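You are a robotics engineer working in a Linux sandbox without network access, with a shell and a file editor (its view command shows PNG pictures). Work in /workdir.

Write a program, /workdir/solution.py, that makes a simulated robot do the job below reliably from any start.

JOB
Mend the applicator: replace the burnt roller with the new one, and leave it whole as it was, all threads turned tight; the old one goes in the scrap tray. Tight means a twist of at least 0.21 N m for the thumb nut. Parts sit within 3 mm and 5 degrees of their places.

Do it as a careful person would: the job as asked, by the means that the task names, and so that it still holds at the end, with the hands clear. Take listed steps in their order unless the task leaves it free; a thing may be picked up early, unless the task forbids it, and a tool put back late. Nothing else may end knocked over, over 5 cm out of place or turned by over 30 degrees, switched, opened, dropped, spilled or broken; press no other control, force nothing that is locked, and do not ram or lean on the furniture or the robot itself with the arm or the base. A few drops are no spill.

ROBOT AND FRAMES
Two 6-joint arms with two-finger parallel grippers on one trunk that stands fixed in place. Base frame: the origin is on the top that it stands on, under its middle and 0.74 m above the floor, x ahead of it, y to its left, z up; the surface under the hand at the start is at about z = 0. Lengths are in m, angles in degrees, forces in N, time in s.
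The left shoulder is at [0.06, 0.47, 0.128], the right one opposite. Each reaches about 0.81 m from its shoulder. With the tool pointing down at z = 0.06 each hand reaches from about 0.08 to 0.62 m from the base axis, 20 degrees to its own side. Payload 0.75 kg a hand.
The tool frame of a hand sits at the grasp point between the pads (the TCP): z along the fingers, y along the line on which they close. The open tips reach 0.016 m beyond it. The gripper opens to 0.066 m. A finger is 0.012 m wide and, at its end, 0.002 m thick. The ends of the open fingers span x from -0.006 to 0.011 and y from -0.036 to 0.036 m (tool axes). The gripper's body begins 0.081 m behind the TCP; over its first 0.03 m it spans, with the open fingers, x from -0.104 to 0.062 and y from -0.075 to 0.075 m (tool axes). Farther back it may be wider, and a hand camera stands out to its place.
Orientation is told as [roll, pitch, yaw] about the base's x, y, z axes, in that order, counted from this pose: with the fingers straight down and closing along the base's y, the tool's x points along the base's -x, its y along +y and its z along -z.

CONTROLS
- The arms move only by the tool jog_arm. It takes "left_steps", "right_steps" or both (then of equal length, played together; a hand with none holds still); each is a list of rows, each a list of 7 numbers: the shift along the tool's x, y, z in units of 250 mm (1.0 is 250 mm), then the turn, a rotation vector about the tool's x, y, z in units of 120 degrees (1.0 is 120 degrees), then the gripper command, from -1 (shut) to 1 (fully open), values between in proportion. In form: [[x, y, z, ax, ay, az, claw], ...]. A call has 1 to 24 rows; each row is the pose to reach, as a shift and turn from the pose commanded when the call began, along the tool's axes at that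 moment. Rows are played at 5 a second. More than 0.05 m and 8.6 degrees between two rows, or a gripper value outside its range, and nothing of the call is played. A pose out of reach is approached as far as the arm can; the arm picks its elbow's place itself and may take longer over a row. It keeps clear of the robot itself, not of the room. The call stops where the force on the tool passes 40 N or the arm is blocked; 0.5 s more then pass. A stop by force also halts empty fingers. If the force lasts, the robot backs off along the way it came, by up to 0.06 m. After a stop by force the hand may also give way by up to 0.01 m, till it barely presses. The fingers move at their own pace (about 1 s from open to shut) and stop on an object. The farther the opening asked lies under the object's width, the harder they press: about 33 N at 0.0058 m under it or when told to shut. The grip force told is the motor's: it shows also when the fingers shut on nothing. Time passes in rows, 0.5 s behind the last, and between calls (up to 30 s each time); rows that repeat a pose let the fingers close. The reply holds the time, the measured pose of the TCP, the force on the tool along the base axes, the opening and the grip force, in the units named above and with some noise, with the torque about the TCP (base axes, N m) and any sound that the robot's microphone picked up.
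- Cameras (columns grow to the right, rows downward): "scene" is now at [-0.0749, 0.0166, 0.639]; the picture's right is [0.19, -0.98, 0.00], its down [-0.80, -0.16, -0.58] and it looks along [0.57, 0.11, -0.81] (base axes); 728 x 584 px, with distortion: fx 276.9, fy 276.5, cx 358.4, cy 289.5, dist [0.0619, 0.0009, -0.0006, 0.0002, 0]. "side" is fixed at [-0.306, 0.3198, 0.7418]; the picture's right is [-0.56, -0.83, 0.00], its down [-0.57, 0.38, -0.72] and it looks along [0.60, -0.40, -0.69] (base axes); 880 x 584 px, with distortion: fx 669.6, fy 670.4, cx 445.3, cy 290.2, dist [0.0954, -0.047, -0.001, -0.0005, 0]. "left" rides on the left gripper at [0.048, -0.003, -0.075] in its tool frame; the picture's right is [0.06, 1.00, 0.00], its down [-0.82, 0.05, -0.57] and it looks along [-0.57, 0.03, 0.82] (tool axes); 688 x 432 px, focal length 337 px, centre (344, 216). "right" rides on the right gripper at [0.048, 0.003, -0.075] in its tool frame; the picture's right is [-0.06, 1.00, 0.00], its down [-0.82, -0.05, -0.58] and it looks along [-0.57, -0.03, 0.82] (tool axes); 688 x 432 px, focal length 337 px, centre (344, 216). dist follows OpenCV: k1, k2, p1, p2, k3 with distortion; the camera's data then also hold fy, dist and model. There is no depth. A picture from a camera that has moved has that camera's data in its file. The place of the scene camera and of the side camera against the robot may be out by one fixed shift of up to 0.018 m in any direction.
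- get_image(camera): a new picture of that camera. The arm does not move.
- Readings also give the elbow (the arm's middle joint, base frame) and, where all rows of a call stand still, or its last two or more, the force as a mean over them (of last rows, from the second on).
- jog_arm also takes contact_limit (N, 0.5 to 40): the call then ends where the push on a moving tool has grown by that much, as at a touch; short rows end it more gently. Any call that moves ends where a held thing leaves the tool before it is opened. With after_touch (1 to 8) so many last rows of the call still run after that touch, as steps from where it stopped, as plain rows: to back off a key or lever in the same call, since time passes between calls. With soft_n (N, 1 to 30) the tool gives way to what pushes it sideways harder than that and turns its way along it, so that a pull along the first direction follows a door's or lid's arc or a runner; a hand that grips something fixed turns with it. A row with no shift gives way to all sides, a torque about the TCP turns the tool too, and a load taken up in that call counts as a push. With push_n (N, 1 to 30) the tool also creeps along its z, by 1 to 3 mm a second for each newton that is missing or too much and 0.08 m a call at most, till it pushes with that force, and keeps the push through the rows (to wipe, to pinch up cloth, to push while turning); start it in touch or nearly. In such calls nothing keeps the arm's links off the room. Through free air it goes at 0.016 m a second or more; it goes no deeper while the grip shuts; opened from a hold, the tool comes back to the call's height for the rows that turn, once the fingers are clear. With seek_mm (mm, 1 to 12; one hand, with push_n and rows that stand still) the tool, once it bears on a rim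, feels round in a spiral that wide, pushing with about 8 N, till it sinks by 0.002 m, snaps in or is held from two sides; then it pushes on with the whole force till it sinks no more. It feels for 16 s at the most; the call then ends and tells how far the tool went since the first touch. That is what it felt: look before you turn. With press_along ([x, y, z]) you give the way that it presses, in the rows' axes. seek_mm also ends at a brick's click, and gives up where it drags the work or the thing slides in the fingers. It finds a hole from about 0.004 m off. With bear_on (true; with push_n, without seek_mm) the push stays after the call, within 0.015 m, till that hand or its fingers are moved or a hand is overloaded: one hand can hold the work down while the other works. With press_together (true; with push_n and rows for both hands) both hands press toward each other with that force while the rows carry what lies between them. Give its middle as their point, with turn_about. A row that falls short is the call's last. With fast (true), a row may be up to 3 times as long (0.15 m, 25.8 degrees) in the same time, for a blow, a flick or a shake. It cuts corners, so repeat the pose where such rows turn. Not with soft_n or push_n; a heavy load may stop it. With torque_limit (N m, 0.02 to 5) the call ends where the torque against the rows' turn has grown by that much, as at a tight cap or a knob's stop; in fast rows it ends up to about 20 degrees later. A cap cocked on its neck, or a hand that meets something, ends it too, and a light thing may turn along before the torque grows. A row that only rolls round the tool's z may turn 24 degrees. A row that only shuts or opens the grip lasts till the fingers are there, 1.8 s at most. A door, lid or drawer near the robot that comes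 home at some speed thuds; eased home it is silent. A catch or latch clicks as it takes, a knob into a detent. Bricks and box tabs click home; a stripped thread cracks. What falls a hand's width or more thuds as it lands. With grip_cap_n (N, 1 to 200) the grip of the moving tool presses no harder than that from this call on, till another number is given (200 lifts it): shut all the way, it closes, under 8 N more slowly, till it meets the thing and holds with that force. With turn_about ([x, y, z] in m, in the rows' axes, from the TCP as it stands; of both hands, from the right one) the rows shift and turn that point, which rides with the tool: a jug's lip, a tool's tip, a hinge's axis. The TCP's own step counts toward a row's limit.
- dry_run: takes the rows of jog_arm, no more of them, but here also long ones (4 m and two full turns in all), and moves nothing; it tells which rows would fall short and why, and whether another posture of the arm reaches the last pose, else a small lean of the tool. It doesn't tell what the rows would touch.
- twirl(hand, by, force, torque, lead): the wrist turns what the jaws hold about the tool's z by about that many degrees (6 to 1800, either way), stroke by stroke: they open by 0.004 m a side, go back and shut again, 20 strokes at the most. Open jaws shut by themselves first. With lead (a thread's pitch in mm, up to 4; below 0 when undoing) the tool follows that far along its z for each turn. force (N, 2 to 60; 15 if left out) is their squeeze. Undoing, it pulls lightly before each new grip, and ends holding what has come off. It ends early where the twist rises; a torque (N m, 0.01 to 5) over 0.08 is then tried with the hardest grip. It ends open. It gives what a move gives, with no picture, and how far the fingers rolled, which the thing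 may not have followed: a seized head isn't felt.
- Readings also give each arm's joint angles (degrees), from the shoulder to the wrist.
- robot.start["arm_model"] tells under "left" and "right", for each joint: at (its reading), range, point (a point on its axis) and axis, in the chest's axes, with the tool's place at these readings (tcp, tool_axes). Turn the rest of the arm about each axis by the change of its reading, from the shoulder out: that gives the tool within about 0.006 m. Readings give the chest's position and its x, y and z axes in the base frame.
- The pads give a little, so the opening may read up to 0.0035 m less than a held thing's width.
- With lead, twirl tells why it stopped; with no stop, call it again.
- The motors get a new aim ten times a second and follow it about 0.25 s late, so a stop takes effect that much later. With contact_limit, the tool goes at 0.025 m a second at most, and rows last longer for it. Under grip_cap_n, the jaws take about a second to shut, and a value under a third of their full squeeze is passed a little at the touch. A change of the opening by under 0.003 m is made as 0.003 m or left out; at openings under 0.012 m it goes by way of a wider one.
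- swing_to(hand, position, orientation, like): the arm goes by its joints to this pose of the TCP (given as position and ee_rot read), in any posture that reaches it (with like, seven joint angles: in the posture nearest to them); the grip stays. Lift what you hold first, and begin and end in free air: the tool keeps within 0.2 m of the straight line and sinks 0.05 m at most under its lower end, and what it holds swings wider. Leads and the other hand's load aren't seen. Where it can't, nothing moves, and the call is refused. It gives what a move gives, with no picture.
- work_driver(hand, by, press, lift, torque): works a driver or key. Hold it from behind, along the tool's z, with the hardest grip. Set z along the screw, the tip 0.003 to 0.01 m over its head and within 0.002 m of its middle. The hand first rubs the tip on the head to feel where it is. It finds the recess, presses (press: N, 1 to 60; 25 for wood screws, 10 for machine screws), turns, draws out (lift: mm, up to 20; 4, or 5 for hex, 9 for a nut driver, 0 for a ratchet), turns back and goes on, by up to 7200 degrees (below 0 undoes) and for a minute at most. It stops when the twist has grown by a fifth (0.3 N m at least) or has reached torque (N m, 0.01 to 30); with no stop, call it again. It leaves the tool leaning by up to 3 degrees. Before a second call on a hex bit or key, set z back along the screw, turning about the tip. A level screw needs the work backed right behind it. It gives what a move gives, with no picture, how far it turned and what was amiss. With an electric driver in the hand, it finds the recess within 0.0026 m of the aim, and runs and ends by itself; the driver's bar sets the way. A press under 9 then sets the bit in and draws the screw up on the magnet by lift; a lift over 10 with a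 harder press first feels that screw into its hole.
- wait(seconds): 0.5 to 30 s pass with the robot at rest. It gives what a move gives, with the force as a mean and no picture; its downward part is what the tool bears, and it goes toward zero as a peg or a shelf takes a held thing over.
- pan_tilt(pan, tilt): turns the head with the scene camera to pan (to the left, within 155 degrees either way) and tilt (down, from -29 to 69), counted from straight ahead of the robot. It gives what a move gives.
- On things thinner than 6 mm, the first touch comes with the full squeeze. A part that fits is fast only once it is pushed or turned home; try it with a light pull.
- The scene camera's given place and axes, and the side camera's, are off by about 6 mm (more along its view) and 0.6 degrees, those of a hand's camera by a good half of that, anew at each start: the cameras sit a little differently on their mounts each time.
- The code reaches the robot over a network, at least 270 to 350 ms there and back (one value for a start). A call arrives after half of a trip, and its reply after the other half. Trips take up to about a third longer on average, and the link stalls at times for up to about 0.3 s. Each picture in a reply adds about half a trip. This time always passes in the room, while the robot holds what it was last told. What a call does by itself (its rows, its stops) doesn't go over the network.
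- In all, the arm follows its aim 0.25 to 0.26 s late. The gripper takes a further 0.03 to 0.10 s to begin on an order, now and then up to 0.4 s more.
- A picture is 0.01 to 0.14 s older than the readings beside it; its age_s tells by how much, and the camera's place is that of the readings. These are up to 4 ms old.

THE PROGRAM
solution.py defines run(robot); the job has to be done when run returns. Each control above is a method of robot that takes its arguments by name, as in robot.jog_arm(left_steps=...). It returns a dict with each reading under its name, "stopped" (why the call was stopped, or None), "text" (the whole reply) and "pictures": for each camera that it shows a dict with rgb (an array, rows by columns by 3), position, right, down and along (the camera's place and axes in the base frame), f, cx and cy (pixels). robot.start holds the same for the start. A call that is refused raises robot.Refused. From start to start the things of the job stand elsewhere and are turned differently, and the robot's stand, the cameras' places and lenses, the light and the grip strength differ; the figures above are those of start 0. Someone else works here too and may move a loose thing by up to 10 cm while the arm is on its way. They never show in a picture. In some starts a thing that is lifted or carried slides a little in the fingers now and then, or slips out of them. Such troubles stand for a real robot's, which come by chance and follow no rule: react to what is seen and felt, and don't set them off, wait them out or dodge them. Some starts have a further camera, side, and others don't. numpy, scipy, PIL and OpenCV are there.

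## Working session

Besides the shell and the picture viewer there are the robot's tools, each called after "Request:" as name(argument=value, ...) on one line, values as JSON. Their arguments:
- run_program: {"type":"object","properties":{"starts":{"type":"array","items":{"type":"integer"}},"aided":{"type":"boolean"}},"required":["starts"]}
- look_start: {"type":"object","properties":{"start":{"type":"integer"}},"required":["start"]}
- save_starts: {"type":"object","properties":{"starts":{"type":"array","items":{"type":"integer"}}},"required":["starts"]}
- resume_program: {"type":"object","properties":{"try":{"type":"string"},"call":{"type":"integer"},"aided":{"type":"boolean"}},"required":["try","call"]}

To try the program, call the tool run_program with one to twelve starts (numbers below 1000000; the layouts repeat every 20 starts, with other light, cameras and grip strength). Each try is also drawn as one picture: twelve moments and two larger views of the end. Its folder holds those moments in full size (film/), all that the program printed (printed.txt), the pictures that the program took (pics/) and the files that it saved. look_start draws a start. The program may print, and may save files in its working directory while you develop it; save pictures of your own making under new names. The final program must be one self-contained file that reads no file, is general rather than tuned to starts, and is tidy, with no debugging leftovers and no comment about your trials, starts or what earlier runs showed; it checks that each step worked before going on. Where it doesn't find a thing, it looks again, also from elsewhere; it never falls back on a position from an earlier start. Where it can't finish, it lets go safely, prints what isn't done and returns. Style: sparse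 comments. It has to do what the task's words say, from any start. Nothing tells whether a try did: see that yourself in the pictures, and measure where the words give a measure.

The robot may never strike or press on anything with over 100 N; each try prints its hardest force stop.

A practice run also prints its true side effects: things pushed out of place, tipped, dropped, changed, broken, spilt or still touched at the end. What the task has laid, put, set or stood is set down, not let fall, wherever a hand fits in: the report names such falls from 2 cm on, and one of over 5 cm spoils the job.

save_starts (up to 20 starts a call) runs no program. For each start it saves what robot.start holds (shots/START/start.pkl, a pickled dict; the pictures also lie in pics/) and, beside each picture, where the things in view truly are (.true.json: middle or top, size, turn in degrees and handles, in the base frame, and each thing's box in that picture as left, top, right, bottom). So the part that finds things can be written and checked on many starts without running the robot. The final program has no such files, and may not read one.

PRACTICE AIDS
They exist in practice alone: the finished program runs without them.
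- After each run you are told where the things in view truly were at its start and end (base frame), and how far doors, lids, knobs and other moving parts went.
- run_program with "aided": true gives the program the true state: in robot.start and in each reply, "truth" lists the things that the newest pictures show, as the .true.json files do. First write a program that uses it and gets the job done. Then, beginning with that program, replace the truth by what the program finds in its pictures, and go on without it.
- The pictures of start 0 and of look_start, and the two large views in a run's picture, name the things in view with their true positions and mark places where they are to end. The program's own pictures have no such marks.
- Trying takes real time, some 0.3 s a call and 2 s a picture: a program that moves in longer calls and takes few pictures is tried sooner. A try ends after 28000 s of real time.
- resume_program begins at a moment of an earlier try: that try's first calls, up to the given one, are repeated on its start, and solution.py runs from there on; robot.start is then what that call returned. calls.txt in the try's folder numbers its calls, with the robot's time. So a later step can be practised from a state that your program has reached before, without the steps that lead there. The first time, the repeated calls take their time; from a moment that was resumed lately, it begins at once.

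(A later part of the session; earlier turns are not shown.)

Request:
run_program(starts=[965108,581409,349150,412651,868392,848113,391574,615455], aided=false)

```text
start 965108: the program ran to its end; ended at 717 s after 371 calls; force stops 0; side effects: none; picture: runs/042_start965108/film.png
truly, at the start (base frame, m): new roller middle [0.209, -0.2, 0.026], turned 129.0 degrees; bearing bridge middle [0.28, -0.075, 0.093], turned -90.0 degrees; thumb nut middle [0.28, -0.086, 0.109], turned -90.0 degrees; burnt roller middle [0.28, -0.04, 0.06], turned -90.0 degrees; scrap tray top [0.255, 0.204, 0.004], turned -77.0 degrees; scrap tray middle [0.255, 0.204, 0.015], turned -77.0 degrees; applicator leaflet middle [0.539, 0.036, 0.133], turned -70.0 degrees
truly, at the end (base frame, m): new roller middle [0.28, -0.04, 0.06], turned 165.0 degrees; bearing bridge middle [0.28, -0.075, 0.093], turned -90.0 degrees; thumb nut middle [0.28, -0.086, 0.109], turned 158.0 degrees; burnt roller middle [0.254, 0.199, 0.03], turned -47.0 degrees; scrap tray top [0.255, 0.203, 0.004], turned -77.0 degrees; scrap tray middle [0.255, 0.203, 0.015], turned -77.0 degrees
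Done; the thumb nut took a twist of 0.50 N m.

start 581409: the program ran to its end; ended at 674 s after 357 calls; force stops 0; side effects: none; picture: runs/042_start581409/film.png
truly, at the start (base frame, m): new roller middle [0.339, 0.062, 0.026], turned 139.0 degrees; bearing bridge middle [0.23, -0.075, 0.093], turned -90.0 degrees; thumb nut middle [0.23, -0.086, 0.109], turned -90.0 degrees; burnt roller middle [0.23, -0.04, 0.06], turned -90.0 degrees; scrap tray top [0.32, 0.237, 0.004], turned -119.0 degrees; scrap tray middle [0.32, 0.237, 0.015], turned -119.0 degrees; applicator leaflet middle [0.542, 0.085, 0.133], turned -94.0 degrees
truly, at the end (base frame, m): new roller middle [0.23, -0.04, 0.06], turned 109.0 degrees; bearing bridge middle [0.23, -0.075, 0.093], turned -90.0 degrees; thumb nut middle [0.23, -0.086, 0.109], turned -156.0 degrees; burnt roller middle [0.324, 0.233, 0.03], turned -59.0 degrees; scrap tray top [0.32, 0.236, 0.004], turned -119.0 degrees; scrap tray middle [0.32, 0.236, 0.015], turned -119.0 degrees
Setback: the fingers missed the thumb nut.
Done; the thumb nut took a twist of 0.52 N m.

start 349150: the program ran to its end; ended at 1067 s after 513 calls; force stops 0; side effects: none; picture: runs/042_start349150/film.png
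truly, at the start (base frame, m): new roller middle [0.097, -0.004, 0.026], turned 153.0 degrees; bearing bridge middle [0.28, -0.025, 0.093], turned -90.0 degrees; thumb nut middle [0.28, -0.036, 0.109], turned -90.0 degrees; burnt roller middle [0.28, 0.01, 0.06], turned -90.0 degrees; scrap tray top [0.34, 0.311, 0.004], turned -77.0 degrees; applicator leaflet middle [0.562, 0.008, 0.133], turned -86.0 degrees; scrap tray middle [0.34, 0.311, 0.015], turned -77.0 degrees
truly, at the end (base frame, m): new roller middle [0.28, 0.01, 0.06], turned -150.0 degrees; bearing bridge middle [0.28, -0.025, 0.093], turned -90.0 degrees; thumb nut middle [0.28, -0.036, 0.109], turned 115.0 degrees; burnt roller middle [0.345, 0.308, 0.03], turned -2.0 degrees; scrap tray top [0.34, 0.311, 0.004], turned -77.0 degrees; scrap tray middle [0.34, 0.311, 0.015], turned -77.0 degrees
Setback: the bridge slipped from the fingers.
Setback: the bridge slipped from the fingers.
Setback: the fingers missed the bridge.
Done; the thumb nut took a twist of 0.52 N m.

start 412651: the program ran to its end; ended at 666 s after 332 calls; force stops 0; side effects: none; picture: runs/042_start412651/film.png
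truly, at the start (base frame, m): new roller middle [0.349, -0.231, 0.026], turned -160.0 degrees; bearing bridge middle [0.23, -0.075, 0.093], turned -90.0 degrees; thumb nut middle [0.23, -0.086, 0.109], turned -90.0 degrees; burnt roller middle [0.23, -0.04, 0.06], turned -90.0 degrees; scrap tray top [0.206, 0.249, 0.004], turned -76.0 degrees; applicator leaflet middle [0.469, 0.041, 0.133], turned -95.0 degrees; scrap tray middle [0.206, 0.249, 0.015], turned -76.0 degrees
truly, at the end (base frame, m): new roller middle [0.23, -0.04, 0.06], turned -145.0 degrees; bearing bridge middle [0.23, -0.075, 0.093], turned -90.0 degrees; thumb nut middle [0.23, -0.086, 0.109], turned 8.0 degrees; burnt roller middle [0.207, 0.245, 0.03], turned -46.0 degrees; scrap tray top [0.206, 0.249, 0.004], turned -76.0 degrees; scrap tray middle [0.206, 0.249, 0.015], turned -76.0 degrees; applicator leaflet middle [0.469, 0.041, 0.133], turned -95.0 degrees
Done; the thumb nut took a twist of 0.59 N m.

start 868392: the program ran to its end; ended at 657 s after 333 calls; force stops 0; side effects: none; picture: runs/042_start868392/film.png
truly, at the start (base frame, m): new roller middle [0.124, -0.061, 0.026], turned 85.0 degrees; bearing bridge middle [0.28, -0.075, 0.093], turned -90.0 degrees; thumb nut middle [0.28, -0.086, 0.109], turned -90.0 degrees; burnt roller middle [0.28, -0.04, 0.06], turned -90.0 degrees; scrap tray top [0.285, 0.223, 0.004], turned -98.0 degrees; scrap tray middle [0.285, 0.223, 0.015], turned -98.0 degrees; applicator leaflet middle [0.545, 0.016, 0.133], turned -97.0 degrees
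truly, at the end (base frame, m): new roller middle [0.28, -0.04, 0.06], turned 130.0 degrees; bearing bridge middle [0.28, -0.075, 0.093], turned -90.0 degrees; thumb nut middle [0.28, -0.086, 0.109], turned 154.0 degrees; burnt roller middle [0.288, 0.219, 0.03], turned -53.0 degrees; scrap tray top [0.285, 0.223, 0.004], turned -98.0 degrees; scrap tray middle [0.285, 0.223, 0.015], turned -98.0 degrees
Done; the thumb nut took a twist of 0.57 N m.

start 848113: the program ran to its end; ended at 691 s after 352 calls; force stops 0; side effects: none; picture: runs/042_start848113/film.png
truly, at the start (base frame, m): new roller middle [0.038, -0.13, 0.026], turned 144.0 degrees; bearing bridge middle [0.28, -0.075, 0.093], turned -90.0 degrees; thumb nut middle [0.28, -0.086, 0.109], turned -90.0 degrees; burnt roller middle [0.28, -0.04, 0.06], turned -90.0 degrees; scrap tray top [0.356, 0.253, 0.004], turned -67.0 degrees; scrap tray middle [0.356, 0.253, 0.015], turned -67.0 degrees; applicator leaflet middle [0.559, -0.139, 0.133], turned -83.0 degrees
truly, at the end (base frame, m): new roller middle [0.28, -0.04, 0.06], turned 164.0 degrees; bearing bridge middle [0.28, -0.075, 0.093], turned -90.0 degrees; thumb nut middle [0.28, -0.086, 0.109], turned 6.0 degrees; burnt roller middle [0.357, 0.252, 0.03], turned -65.0 degrees; scrap tray top [0.357, 0.252, 0.004], turned -67.0 degrees; scrap tray middle [0.357, 0.252, 0.015], turned -67.0 degrees
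Setback: the burnt roller slipped from the fingers.
Done; the thumb nut took a twist of 0.54 N m.

start 391574: the program ran to its end; ended at 714 s after 358 calls; force stops 0; side effects: none; picture: runs/042_start391574/film.png
truly, at the start (base frame, m): new roller middle [0.259, -0.234, 0.026], turned -48.0 degrees; bearing bridge middle [0.28, -0.075, 0.093], turned -90.0 degrees; thumb nut middle [0.28, -0.086, 0.109], turned -90.0 degrees; burnt roller middle [0.28, -0.04, 0.06], turned -90.0 degrees; scrap tray top [0.287, 0.258, 0.004], turned -87.0 degrees; applicator leaflet middle [0.484, 0.01, 0.133], turned -84.0 degrees; scrap tray middle [0.287, 0.258, 0.015], turned -87.0 degrees
truly, at the end (base frame, m): new roller middle [0.28, -0.04, 0.06], turned 56.0 degrees; bearing bridge middle [0.28, -0.075, 0.093], turned -90.0 degrees; thumb nut middle [0.28, -0.086, 0.109], turned -7.0 degrees; burnt roller middle [0.288, 0.254, 0.03], turned -41.0 degrees; scrap tray top [0.287, 0.257, 0.004], turned -87.0 degrees; scrap tray middle [0.287, 0.257, 0.015], turned -87.0 degrees
Setback: the new roller slipped from the fingers.
Done; the thumb nut took a twist of 0.56 N m.

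start 615455: the program ran to its end; ended at 655 s after 335 calls; force stops 0; side effects: none; picture: runs/042_start615455/film.png
truly, at the start (base frame, m): new roller middle [0.133, -0.158, 0.026], turned 156.0 degrees; bearing bridge middle [0.33, -0.025, 0.093], turned -90.0 degrees; thumb nut middle [0.33, -0.036, 0.109], turned -90.0 degrees; burnt roller middle [0.33, 0.01, 0.06], turned -90.0 degrees; scrap tray top [0.387, 0.28, 0.004], turned -101.0 degrees; scrap tray middle [0.387, 0.28, 0.015], turned -101.0 degrees; applicator leaflet middle [0.601, 0.14, 0.133], turned -86.0 degrees
truly, at the end (base frame, m): new roller middle [0.33, 0.01, 0.06], turned 157.0 degrees; bearing bridge middle [0.33, -0.025, 0.093], turned -90.0 degrees; thumb nut middle [0.33, -0.036, 0.109], turned 7.0 degrees; burnt roller middle [0.393, 0.277, 0.03], turned -41.0 degrees; scrap tray top [0.387, 0.28, 0.004], turned -101.0 degrees; scrap tray middle [0.387, 0.28, 0.015], turned -101.0 degrees
Done; the thumb nut took a twist of 0.53 N m.
```

Request:
run_program(starts=[418896,856437,377478,462279,592600,381081,819922,364983], aided=false)

```text
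start 418896: the program ran to its end; ended at 650 s after 331 calls; force stops 0; side effects: none; picture: runs/043_start418896/film.png
truly, at the start (base frame, m): new roller middle [0.411, -0.178, 0.026], turned -147.0 degrees; bearing bridge middle [0.33, -0.025, 0.093], turned -90.0 degrees; thumb nut middle [0.33, -0.036, 0.109], turned -90.0 degrees; burnt roller middle [0.33, 0.01, 0.06], turned -90.0 degrees; scrap tray top [0.194, 0.188, 0.004], turned -101.0 degrees; scrap tray middle [0.194, 0.188, 0.015], turned -101.0 degrees; applicator leaflet middle [0.612, 0.072, 0.133], turned -104.0 degrees
truly, at the end (base frame, m): new roller middle [0.33, 0.01, 0.06], turned -120.0 degrees; bearing bridge middle [0.33, -0.025, 0.093], turned -90.0 degrees; thumb nut middle [0.33, -0.036, 0.109], turned 8.0 degrees; burnt roller middle [0.196, 0.186, 0.03], turned -55.0 degrees; scrap tray top [0.194, 0.187, 0.004], turned -101.0 degrees; scrap tray middle [0.194, 0.187, 0.015], turned -101.0 degrees
Done; the thumb nut took a twist of 0.50 N m.

start 856437: the program ran to its end; ended at 665 s after 345 calls; force stops 0; side effects: none; picture: runs/043_start856437/film.png
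truly, at the start (base frame, m): new roller middle [0.403, 0.047, 0.026], turned 18.0 degrees; bearing bridge middle [0.28, -0.025, 0.093], turned -90.0 degrees; thumb nut middle [0.28, -0.036, 0.109], turned -90.0 degrees; burnt roller middle [0.28, 0.01, 0.06], turned -90.0 degrees; scrap tray top [0.356, 0.294, 0.004], turned -88.0 degrees; scrap tray middle [0.356, 0.294, 0.015], turned -88.0 degrees; applicator leaflet middle [0.59, -0.011, 0.133], turned -88.0 degrees
truly, at the end (base frame, m): new roller middle [0.28, 0.01, 0.06], turned -11.0 degrees; bearing bridge middle [0.28, -0.025, 0.093], turned -90.0 degrees; thumb nut middle [0.28, -0.036, 0.109], turned 8.0 degrees; burnt roller middle [0.355, 0.291, 0.03], turned -43.0 degrees; scrap tray top [0.356, 0.294, 0.004], turned -88.0 degrees; scrap tray middle [0.356, 0.294, 0.015], turned -88.0 degrees
Done; the thumb nut took a twist of 0.53 N m.

start 377478: the program ran to its end; ended at 672 s after 348 calls; force stops 0; side effects: none; picture: runs/043_start377478/film.png
truly, at the start (base frame, m): new roller middle [0.317, -0.299, 0.026], turned 35.0 degrees; bearing bridge middle [0.28, -0.075, 0.093], turned -90.0 degrees; thumb nut middle [0.28, -0.086, 0.109], turned -90.0 degrees; burnt roller middle [0.28, -0.04, 0.06], turned -90.0 degrees; scrap tray top [0.309, 0.255, 0.004], turned -122.0 degrees; scrap tray middle [0.309, 0.255, 0.015], turned -122.0 degrees; applicator leaflet middle [0.56, 0.031, 0.133], turned -106.0 degrees
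truly, at the end (base frame, m): new roller middle [0.28, -0.04, 0.06], turned 135.0 degrees; bearing bridge middle [0.28, -0.075, 0.093], turned -90.0 degrees; thumb nut middle [0.28, -0.086, 0.109], turned 107.0 degrees; burnt roller middle [0.313, 0.253, 0.03], turned -62.0 degrees; scrap tray top [0.309, 0.255, 0.004], turned -122.0 degrees; scrap tray middle [0.309, 0.255, 0.015], turned -122.0 degrees
Setback: the new roller is not where it was.
Done; the thumb nut took a twist of 0.55 N m.

start 462279: the program ran to its end; ended at 642 s after 334 calls; force stops 0; side effects: none; picture: runs/043_start462279/film.png
truly, at the start (base frame, m): new roller middle [0.313, -0.234, 0.026], turned -136.0 degrees; bearing bridge middle [0.28, -0.075, 0.093], turned -90.0 degrees; thumb nut middle [0.28, -0.086, 0.109], turned -90.0 degrees; burnt roller middle [0.28, -0.04, 0.06], turned -90.0 degrees; scrap tray top [0.256, 0.21, 0.004], turned -87.0 degrees; scrap tray middle [0.256, 0.21, 0.015], turned -87.0 degrees; applicator leaflet middle [0.585, 0.003, 0.133], turned -100.0 degrees
truly, at the end (base frame, m): new roller middle [0.28, -0.04, 0.06], turned -105.0 degrees; bearing bridge middle [0.28, -0.075, 0.093], turned -90.0 degrees; thumb nut middle [0.28, -0.086, 0.109], turned 154.0 degrees; burnt roller middle [0.257, 0.207, 0.03], turned -43.0 degrees; scrap tray top [0.256, 0.21, 0.004], turned -87.0 degrees; scrap tray middle [0.256, 0.21, 0.015], turned -87.0 degrees
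Done; the thumb nut took a twist of 0.56 N m.

start 592600: the program ran to its end; ended at 657 s after 327 calls; force stops 0; side effects: none; picture: runs/043_start592600/film.png
truly, at the start (base frame, m): new roller middle [0.334, -0.236, 0.026], turned 151.0 degrees; bearing bridge middle [0.28, -0.075, 0.093], turned -90.0 degrees; thumb nut middle [0.28, -0.086, 0.109], turned -90.0 degrees; burnt roller middle [0.28, -0.04, 0.06], turned -90.0 degrees; scrap tray top [0.153, 0.215, 0.004], turned -104.0 degrees; applicator leaflet middle [0.5, 0.078, 0.133], turned -79.0 degrees; scrap tray middle [0.153, 0.215, 0.015], turned -104.0 degrees
truly, at the end (base frame, m): new roller middle [0.28, -0.04, 0.06], turned -149.0 degrees; bearing bridge middle [0.28, -0.075, 0.093], turned -90.0 degrees; thumb nut middle [0.28, -0.086, 0.109], turned 152.0 degrees; burnt roller middle [0.153, 0.214, 0.03], turned -73.0 degrees; scrap tray top [0.153, 0.214, 0.004], turned -104.0 degrees; scrap tray middle [0.153, 0.214, 0.015], turned -104.0 degrees; applicator leaflet middle [0.5, 0.078, 0.133], turned -79.0 degrees
Done; the thumb nut took a twist of 0.54 N m.

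start 381081: the program ran to its end; ended at 708 s after 355 calls; force stops 0; side effects: none; picture: runs/043_start381081/film.png
truly, at the start (base frame, m): new roller middle [0.19, -0.222, 0.026], turned 37.0 degrees; bearing bridge middle [0.28, -0.075, 0.093], turned -90.0 degrees; thumb nut middle [0.28, -0.086, 0.109], turned -90.0 degrees; burnt roller middle [0.28, -0.04, 0.06], turned -90.0 degrees; scrap tray top [0.198, 0.196, 0.004], turned -82.0 degrees; applicator leaflet middle [0.455, -0.173, 0.133], turned -93.0 degrees; scrap tray middle [0.198, 0.196, 0.015], turned -82.0 degrees
truly, at the end (base frame, m): new roller middle [0.28, -0.04, 0.06], turned 126.0 degrees; bearing bridge middle [0.28, -0.075, 0.093], turned -90.0 degrees; thumb nut middle [0.28, -0.086, 0.109], turned 6.0 degrees; burnt roller middle [0.201, 0.193, 0.03], turned -52.0 degrees; scrap tray top [0.198, 0.195, 0.004], turned -82.0 degrees; scrap tray middle [0.198, 0.195, 0.015], turned -82.0 degrees; applicator leaflet middle [0.455, -0.173, 0.133], turned -93.0 degrees
Setback: the bridge slipped from the fingers.
Setback: the fingers missed the thumb nut.
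Done; the thumb nut took a twist of 0.50 N m.

start 819922: the program ran to its end; ended at 625 s after 324 calls; force stops 0; side effects: none; picture: runs/043_start819922/film.png
truly, at the start (base frame, m): new roller middle [0.325, -0.265, 0.026], turned 16.0 degrees; bearing bridge middle [0.28, -0.025, 0.093], turned -90.0 degrees; thumb nut middle [0.28, -0.036, 0.109], turned -90.0 degrees; burnt roller middle [0.28, 0.01, 0.06], turned -90.0 degrees; scrap tray top [0.159, 0.186, 0.004], turned -124.0 degrees; applicator leaflet middle [0.567, 0.093, 0.133], turned -91.0 degrees; scrap tray middle [0.159, 0.186, 0.015], turned -124.0 degrees
truly, at the end (base frame, m): new roller middle [0.28, 0.01, 0.06], turned 47.0 degrees; bearing bridge middle [0.28, -0.025, 0.093], turned -90.0 degrees; thumb nut middle [0.28, -0.036, 0.109], turned 153.0 degrees; burnt roller middle [0.158, 0.183, 0.03], turned -79.0 degrees; scrap tray top [0.159, 0.186, 0.004], turned -124.0 degrees; scrap tray middle [0.159, 0.186, 0.015], turned -124.0 degrees
Done; the thumb nut took a twist of 0.57 N m.

start 364983: the program ran to its end; ended at 642 s after 341 calls; force stops 0; side effects: none; picture: runs/043_start364983/film.png
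truly, at the start (base frame, m): new roller middle [0.298, -0.224, 0.026], turned -58.0 degrees; bearing bridge middle [0.18, -0.075, 0.093], turned -90.0 degrees; thumb nut middle [0.18, -0.086, 0.109], turned -90.0 degrees; burnt roller middle [0.18, -0.04, 0.06], turned -90.0 degrees; scrap tray top [0.228, 0.222, 0.004], turned -122.0 degrees; applicator leaflet middle [0.472, -0.036, 0.133], turned -92.0 degrees; scrap tray middle [0.228, 0.222, 0.015], turned -122.0 degrees
truly, at the end (base frame, m): new roller middle [0.18, -0.04, 0.06], turned -25.0 degrees; bearing bridge middle [0.18, -0.075, 0.093], turned -90.0 degrees; thumb nut middle [0.18, -0.086, 0.109], turned 12.0 degrees; burnt roller middle [0.23, 0.219, 0.03], turned -62.0 degrees; scrap tray top [0.228, 0.222, 0.004], turned -122.0 degrees; scrap tray middle [0.228, 0.222, 0.015], turned -122.0 degrees; applicator leaflet middle [0.472, -0.036, 0.133], turned -92.0 degrees
Done; the thumb nut took a twist of 0.55 N m.
```

```bash
cd /workdir; md5sum solution.py dev/final_v3.py; grep -l "missed the thumb nut" runs/*/printed.txt | tr '\n' ' '; echo; grep -h -B6 "!! .*missed the thumb nut" runs/0[23]*/detail.txt | cut -c1-190 | head -60; for r in 042_start581409 043_start381081; do echo $r; grep get_image runs/$r/calls.txt | awk '{printf "%s ",$1}'; echo; ls runs/$r/pics/*.png | xargs -n1 basename | tr '\n' ' '; echo; done
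```

```text
0bad67056a20bc6833a2ba743b5240e7  solution.py
0bad67056a20bc6833a2ba743b5240e7  dev/final_v3.py
runs/034_start200003/printed.txt runs/035_start200000/printed.txt runs/042_start581409/printed.txt runs/043_start381081/printed.txt 
042_start581409
5 6 8 10 12 15 18 21 23 25 28 80 84 90 92 102 105 111 113 123 125 128 134 136 138 148 150 153 155 162 164 198 200 203 205 212 214 230 232 235 237 246 249 252 254 257 259 266 268 279 282 333 357 
000_left.png 000_right.png 000_scene.png 000_side.png 006_scene.png 007_scene.png 009_left.png 012_left.png 015_left.png 019_left.png 022_left.png 026_right.png 029_right.png 032_right.png 036_right.png 103_right.png 108_right.png 115_right.png 117_right.png 128_right.png 132_right.png 138_right.png 141_right.png 152_right.png 154_scene.png 157_left.png 164_left.png 166_left.png 168_left.png 179_left.png 181_scene.png 184_left.png 186_left.png 194_left.png 196_left.png 232_left.png 235_scene.png 238_right.png 240_right.png 247_right.png 250_right.png 267_right.png 269_scene.png 272_right.png 274_right.png 284_scene.png 287_right.png 290_right.png 292_scene.png 295_right.png 297_right.png 304_right.png 306_right.png 318_right.png 321_right.png 376_right.png 401_scene.png 
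043_start381081
5 6 8 10 12 15 18 21 77 81 87 89 99 102 108 114 117 120 122 124 126 128 131 137 139 141 150 152 155 157 164 166 197 199 202 204 211 213 234 236 239 241 250 253 256 258 261 263 270 272 283 287 336 355 
000_left.png 000_right.png 000_scene.png 000_side.png 006_scene.png 007_scene.png 009_right.png 012_right.png 015_right.png 019_right.png 022_right.png 027_right.png 100_right.png 105_right.png 112_right.png 114_right.png 125_right.png 129_right.png 135_right.png 142_scene.png 145_right.png 149_right.png 151_scene.png 153_left.png 155_left.png 158_left.png 161_left.png 168_left.png 170_left.png 172_left.png 182_left.png 184_scene.png 187_right.png 189_right.png 197_right.png 199_right.png 232_right.png 234_scene.png 237_right.png 239_right.png 246_right.png 249_right.png 271_right.png 273_scene.png 276_right.png 278_right.png 288_scene.png 291_right.png 294_right.png 296_scene.png 299_right.png 301_right.png 308_right.png 310_right.png 322_right.png 326_right.png 379_right.png 399_scene.png 
```

```bash
cd /workdir && md5sum solution.py dev/final_v3.py && wc -l solution.py && python -m py_compile solution.py && echo ok; grep -n "truth\|open(\|pickle\|imwrite\|\.save(" solution.py | head; ls runs | tail -30; echo; cat runs/042_start581409/printed.txt | tail -40; echo; cat runs/043_start381081/printed.txt | tail -40
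```

```text
0bad67056a20bc6833a2ba743b5240e7  solution.py
0bad67056a20bc6833a2ba743b5240e7  dev/final_v3.py
1734 solution.py
ok
040_start200024
040_start200025
040_start271828
040_start314159
040_start577215
040_start662607
041_start363283
041_start376027
041_start394944
041_start423365
041_start497721
041_start724440
041_start779306
041_start817502
042_start349150
042_start391574
042_start412651
042_start581409
042_start615455
042_start848113
042_start868392
042_start965108
043_start364983
043_start377478
043_start381081
043_start418896
043_start462279
043_start592600
043_start819922
043_start856437

Setback: the fingers missed the thumb nut.
Done; the thumb nut took a twist of 0.52 N m.

Setback: the bridge slipped from the fingers.
Setback: the fingers missed the thumb nut.
Done; the thumb nut took a twist of 0.50 N m.
```

```bash
cd /workdir && ls runs/042_start581409/pics | grep -E "^(27|28|29)[0-9]_" | grep png; echo; ls runs/043_start381081/pics | grep -E "^(27|28|29)[0-9]_" | grep png; cat dev/mont.py
```

```text
272_right.png
274_right.png
284_scene.png
287_right.png
290_right.png
292_scene.png
295_right.png
297_right.png

271_right.png
273_scene.png
276_right.png
278_right.png
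288_scene.png
291_right.png
294_right.png
296_scene.png
299_right.png
import sys,cv2,numpy as np
def mont(ims,out,cols=2,scale=1.0):
    ims=[cv2.imread(i) if isinstance(i,str) else i for i in ims]
    h=max(i.shape[0] for i in ims); w=max(i.shape[1] for i in ims)
    ims=[np.pad(i,((0,h-i.shape[0]),(0,w-i.shape[1]),(0,0))) for i in ims]
    while len(ims)%cols: ims.append(np.zeros_like(ims[0]))
    m=np.vstack([np.hstack(ims[r:r+cols]) for r in range(0,len(ims),cols)])
    if scale!=1: m=cv2.resize(m,None,fx=scale,fy=scale,interpolation=cv2.INTER_AREA if scale<1 else cv2.INTER_CUBIC)
    cv2.imwrite(out,m)
if __name__=='__main__':
    mont(sys.argv[4:],sys.argv[1],int(sys.argv[2]),float(sys.argv[3]))
```

```bash
cd /workdir && A=runs/042_start581409/pics; B=runs/043_start381081/pics; python dev/mont.py /tmp/miss.png 3 0.8 $A/272_right.png $A/274_right.png $A/287_right.png $B/276_right.png $B/278_right.png $B/291_right.png; sed -n 268,292p runs/042_start581409/calls.txt | cut -c1-200
```

```text
268 495.7 s get_image
269 497.8 s jog_arm
270 499.3 s jog_arm
271 500.7 s jog_arm
272 501.9 s jog_arm
273 503.1 s jog_arm
274 504.4 s jog_arm
275 505.6 s jog_arm
276 506.8 s jog_arm
277 508.4 s jog_arm
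278 510.5 s jog_arm
279 510.8 s get_image
280 512.8 s jog_arm
281 517.6 s jog_arm
282 518.1 s get_image
283 520.2 s jog_arm
284 522.1 s jog_arm
285 524.8 s jog_arm
286 527.8 s jog_arm
287 529.4 s jog_arm
288 532.4 s jog_arm
289 534.4 s jog_arm
290 538.6 s jog_arm
291 540.2 s jog_arm
292 543.3 s jog_arm
```

View /tmp/miss.png

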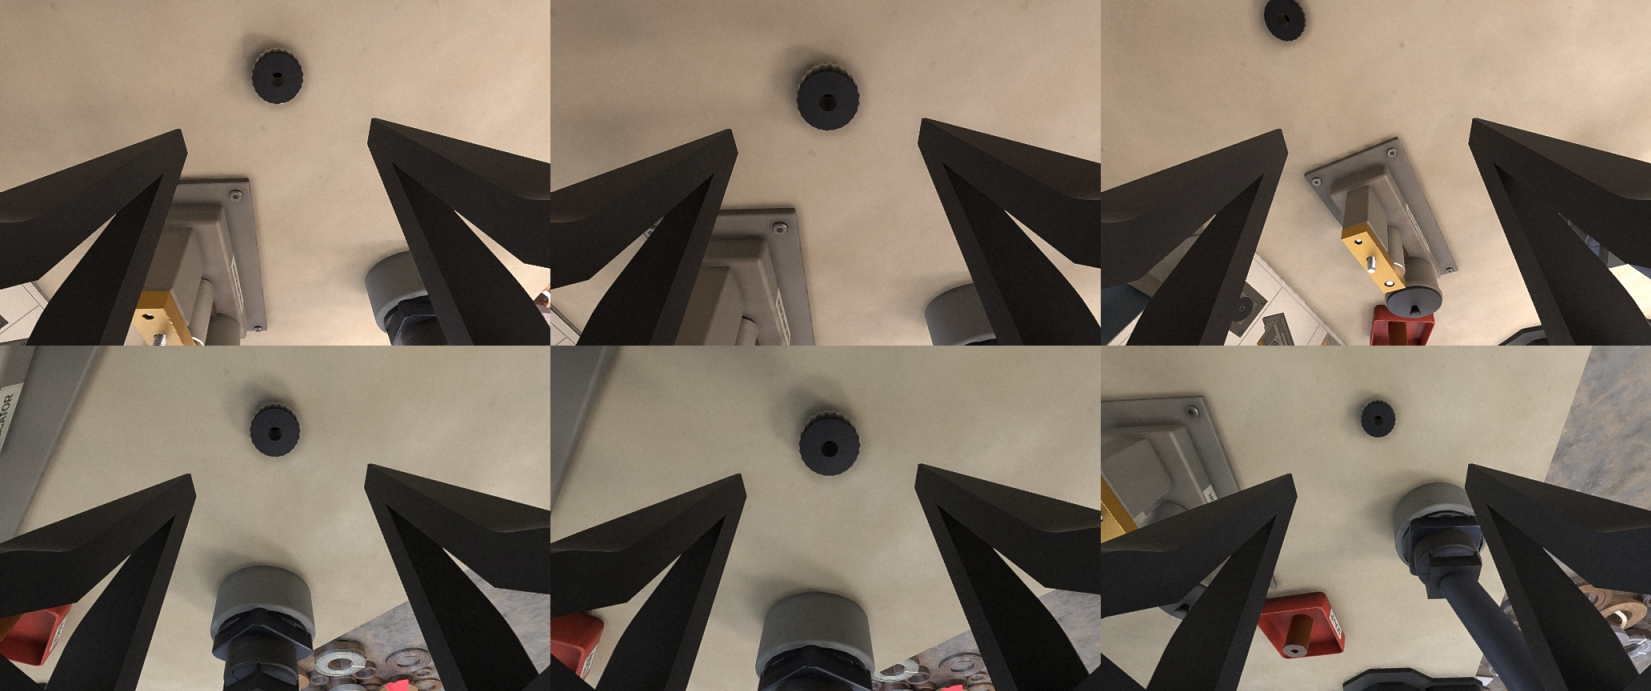

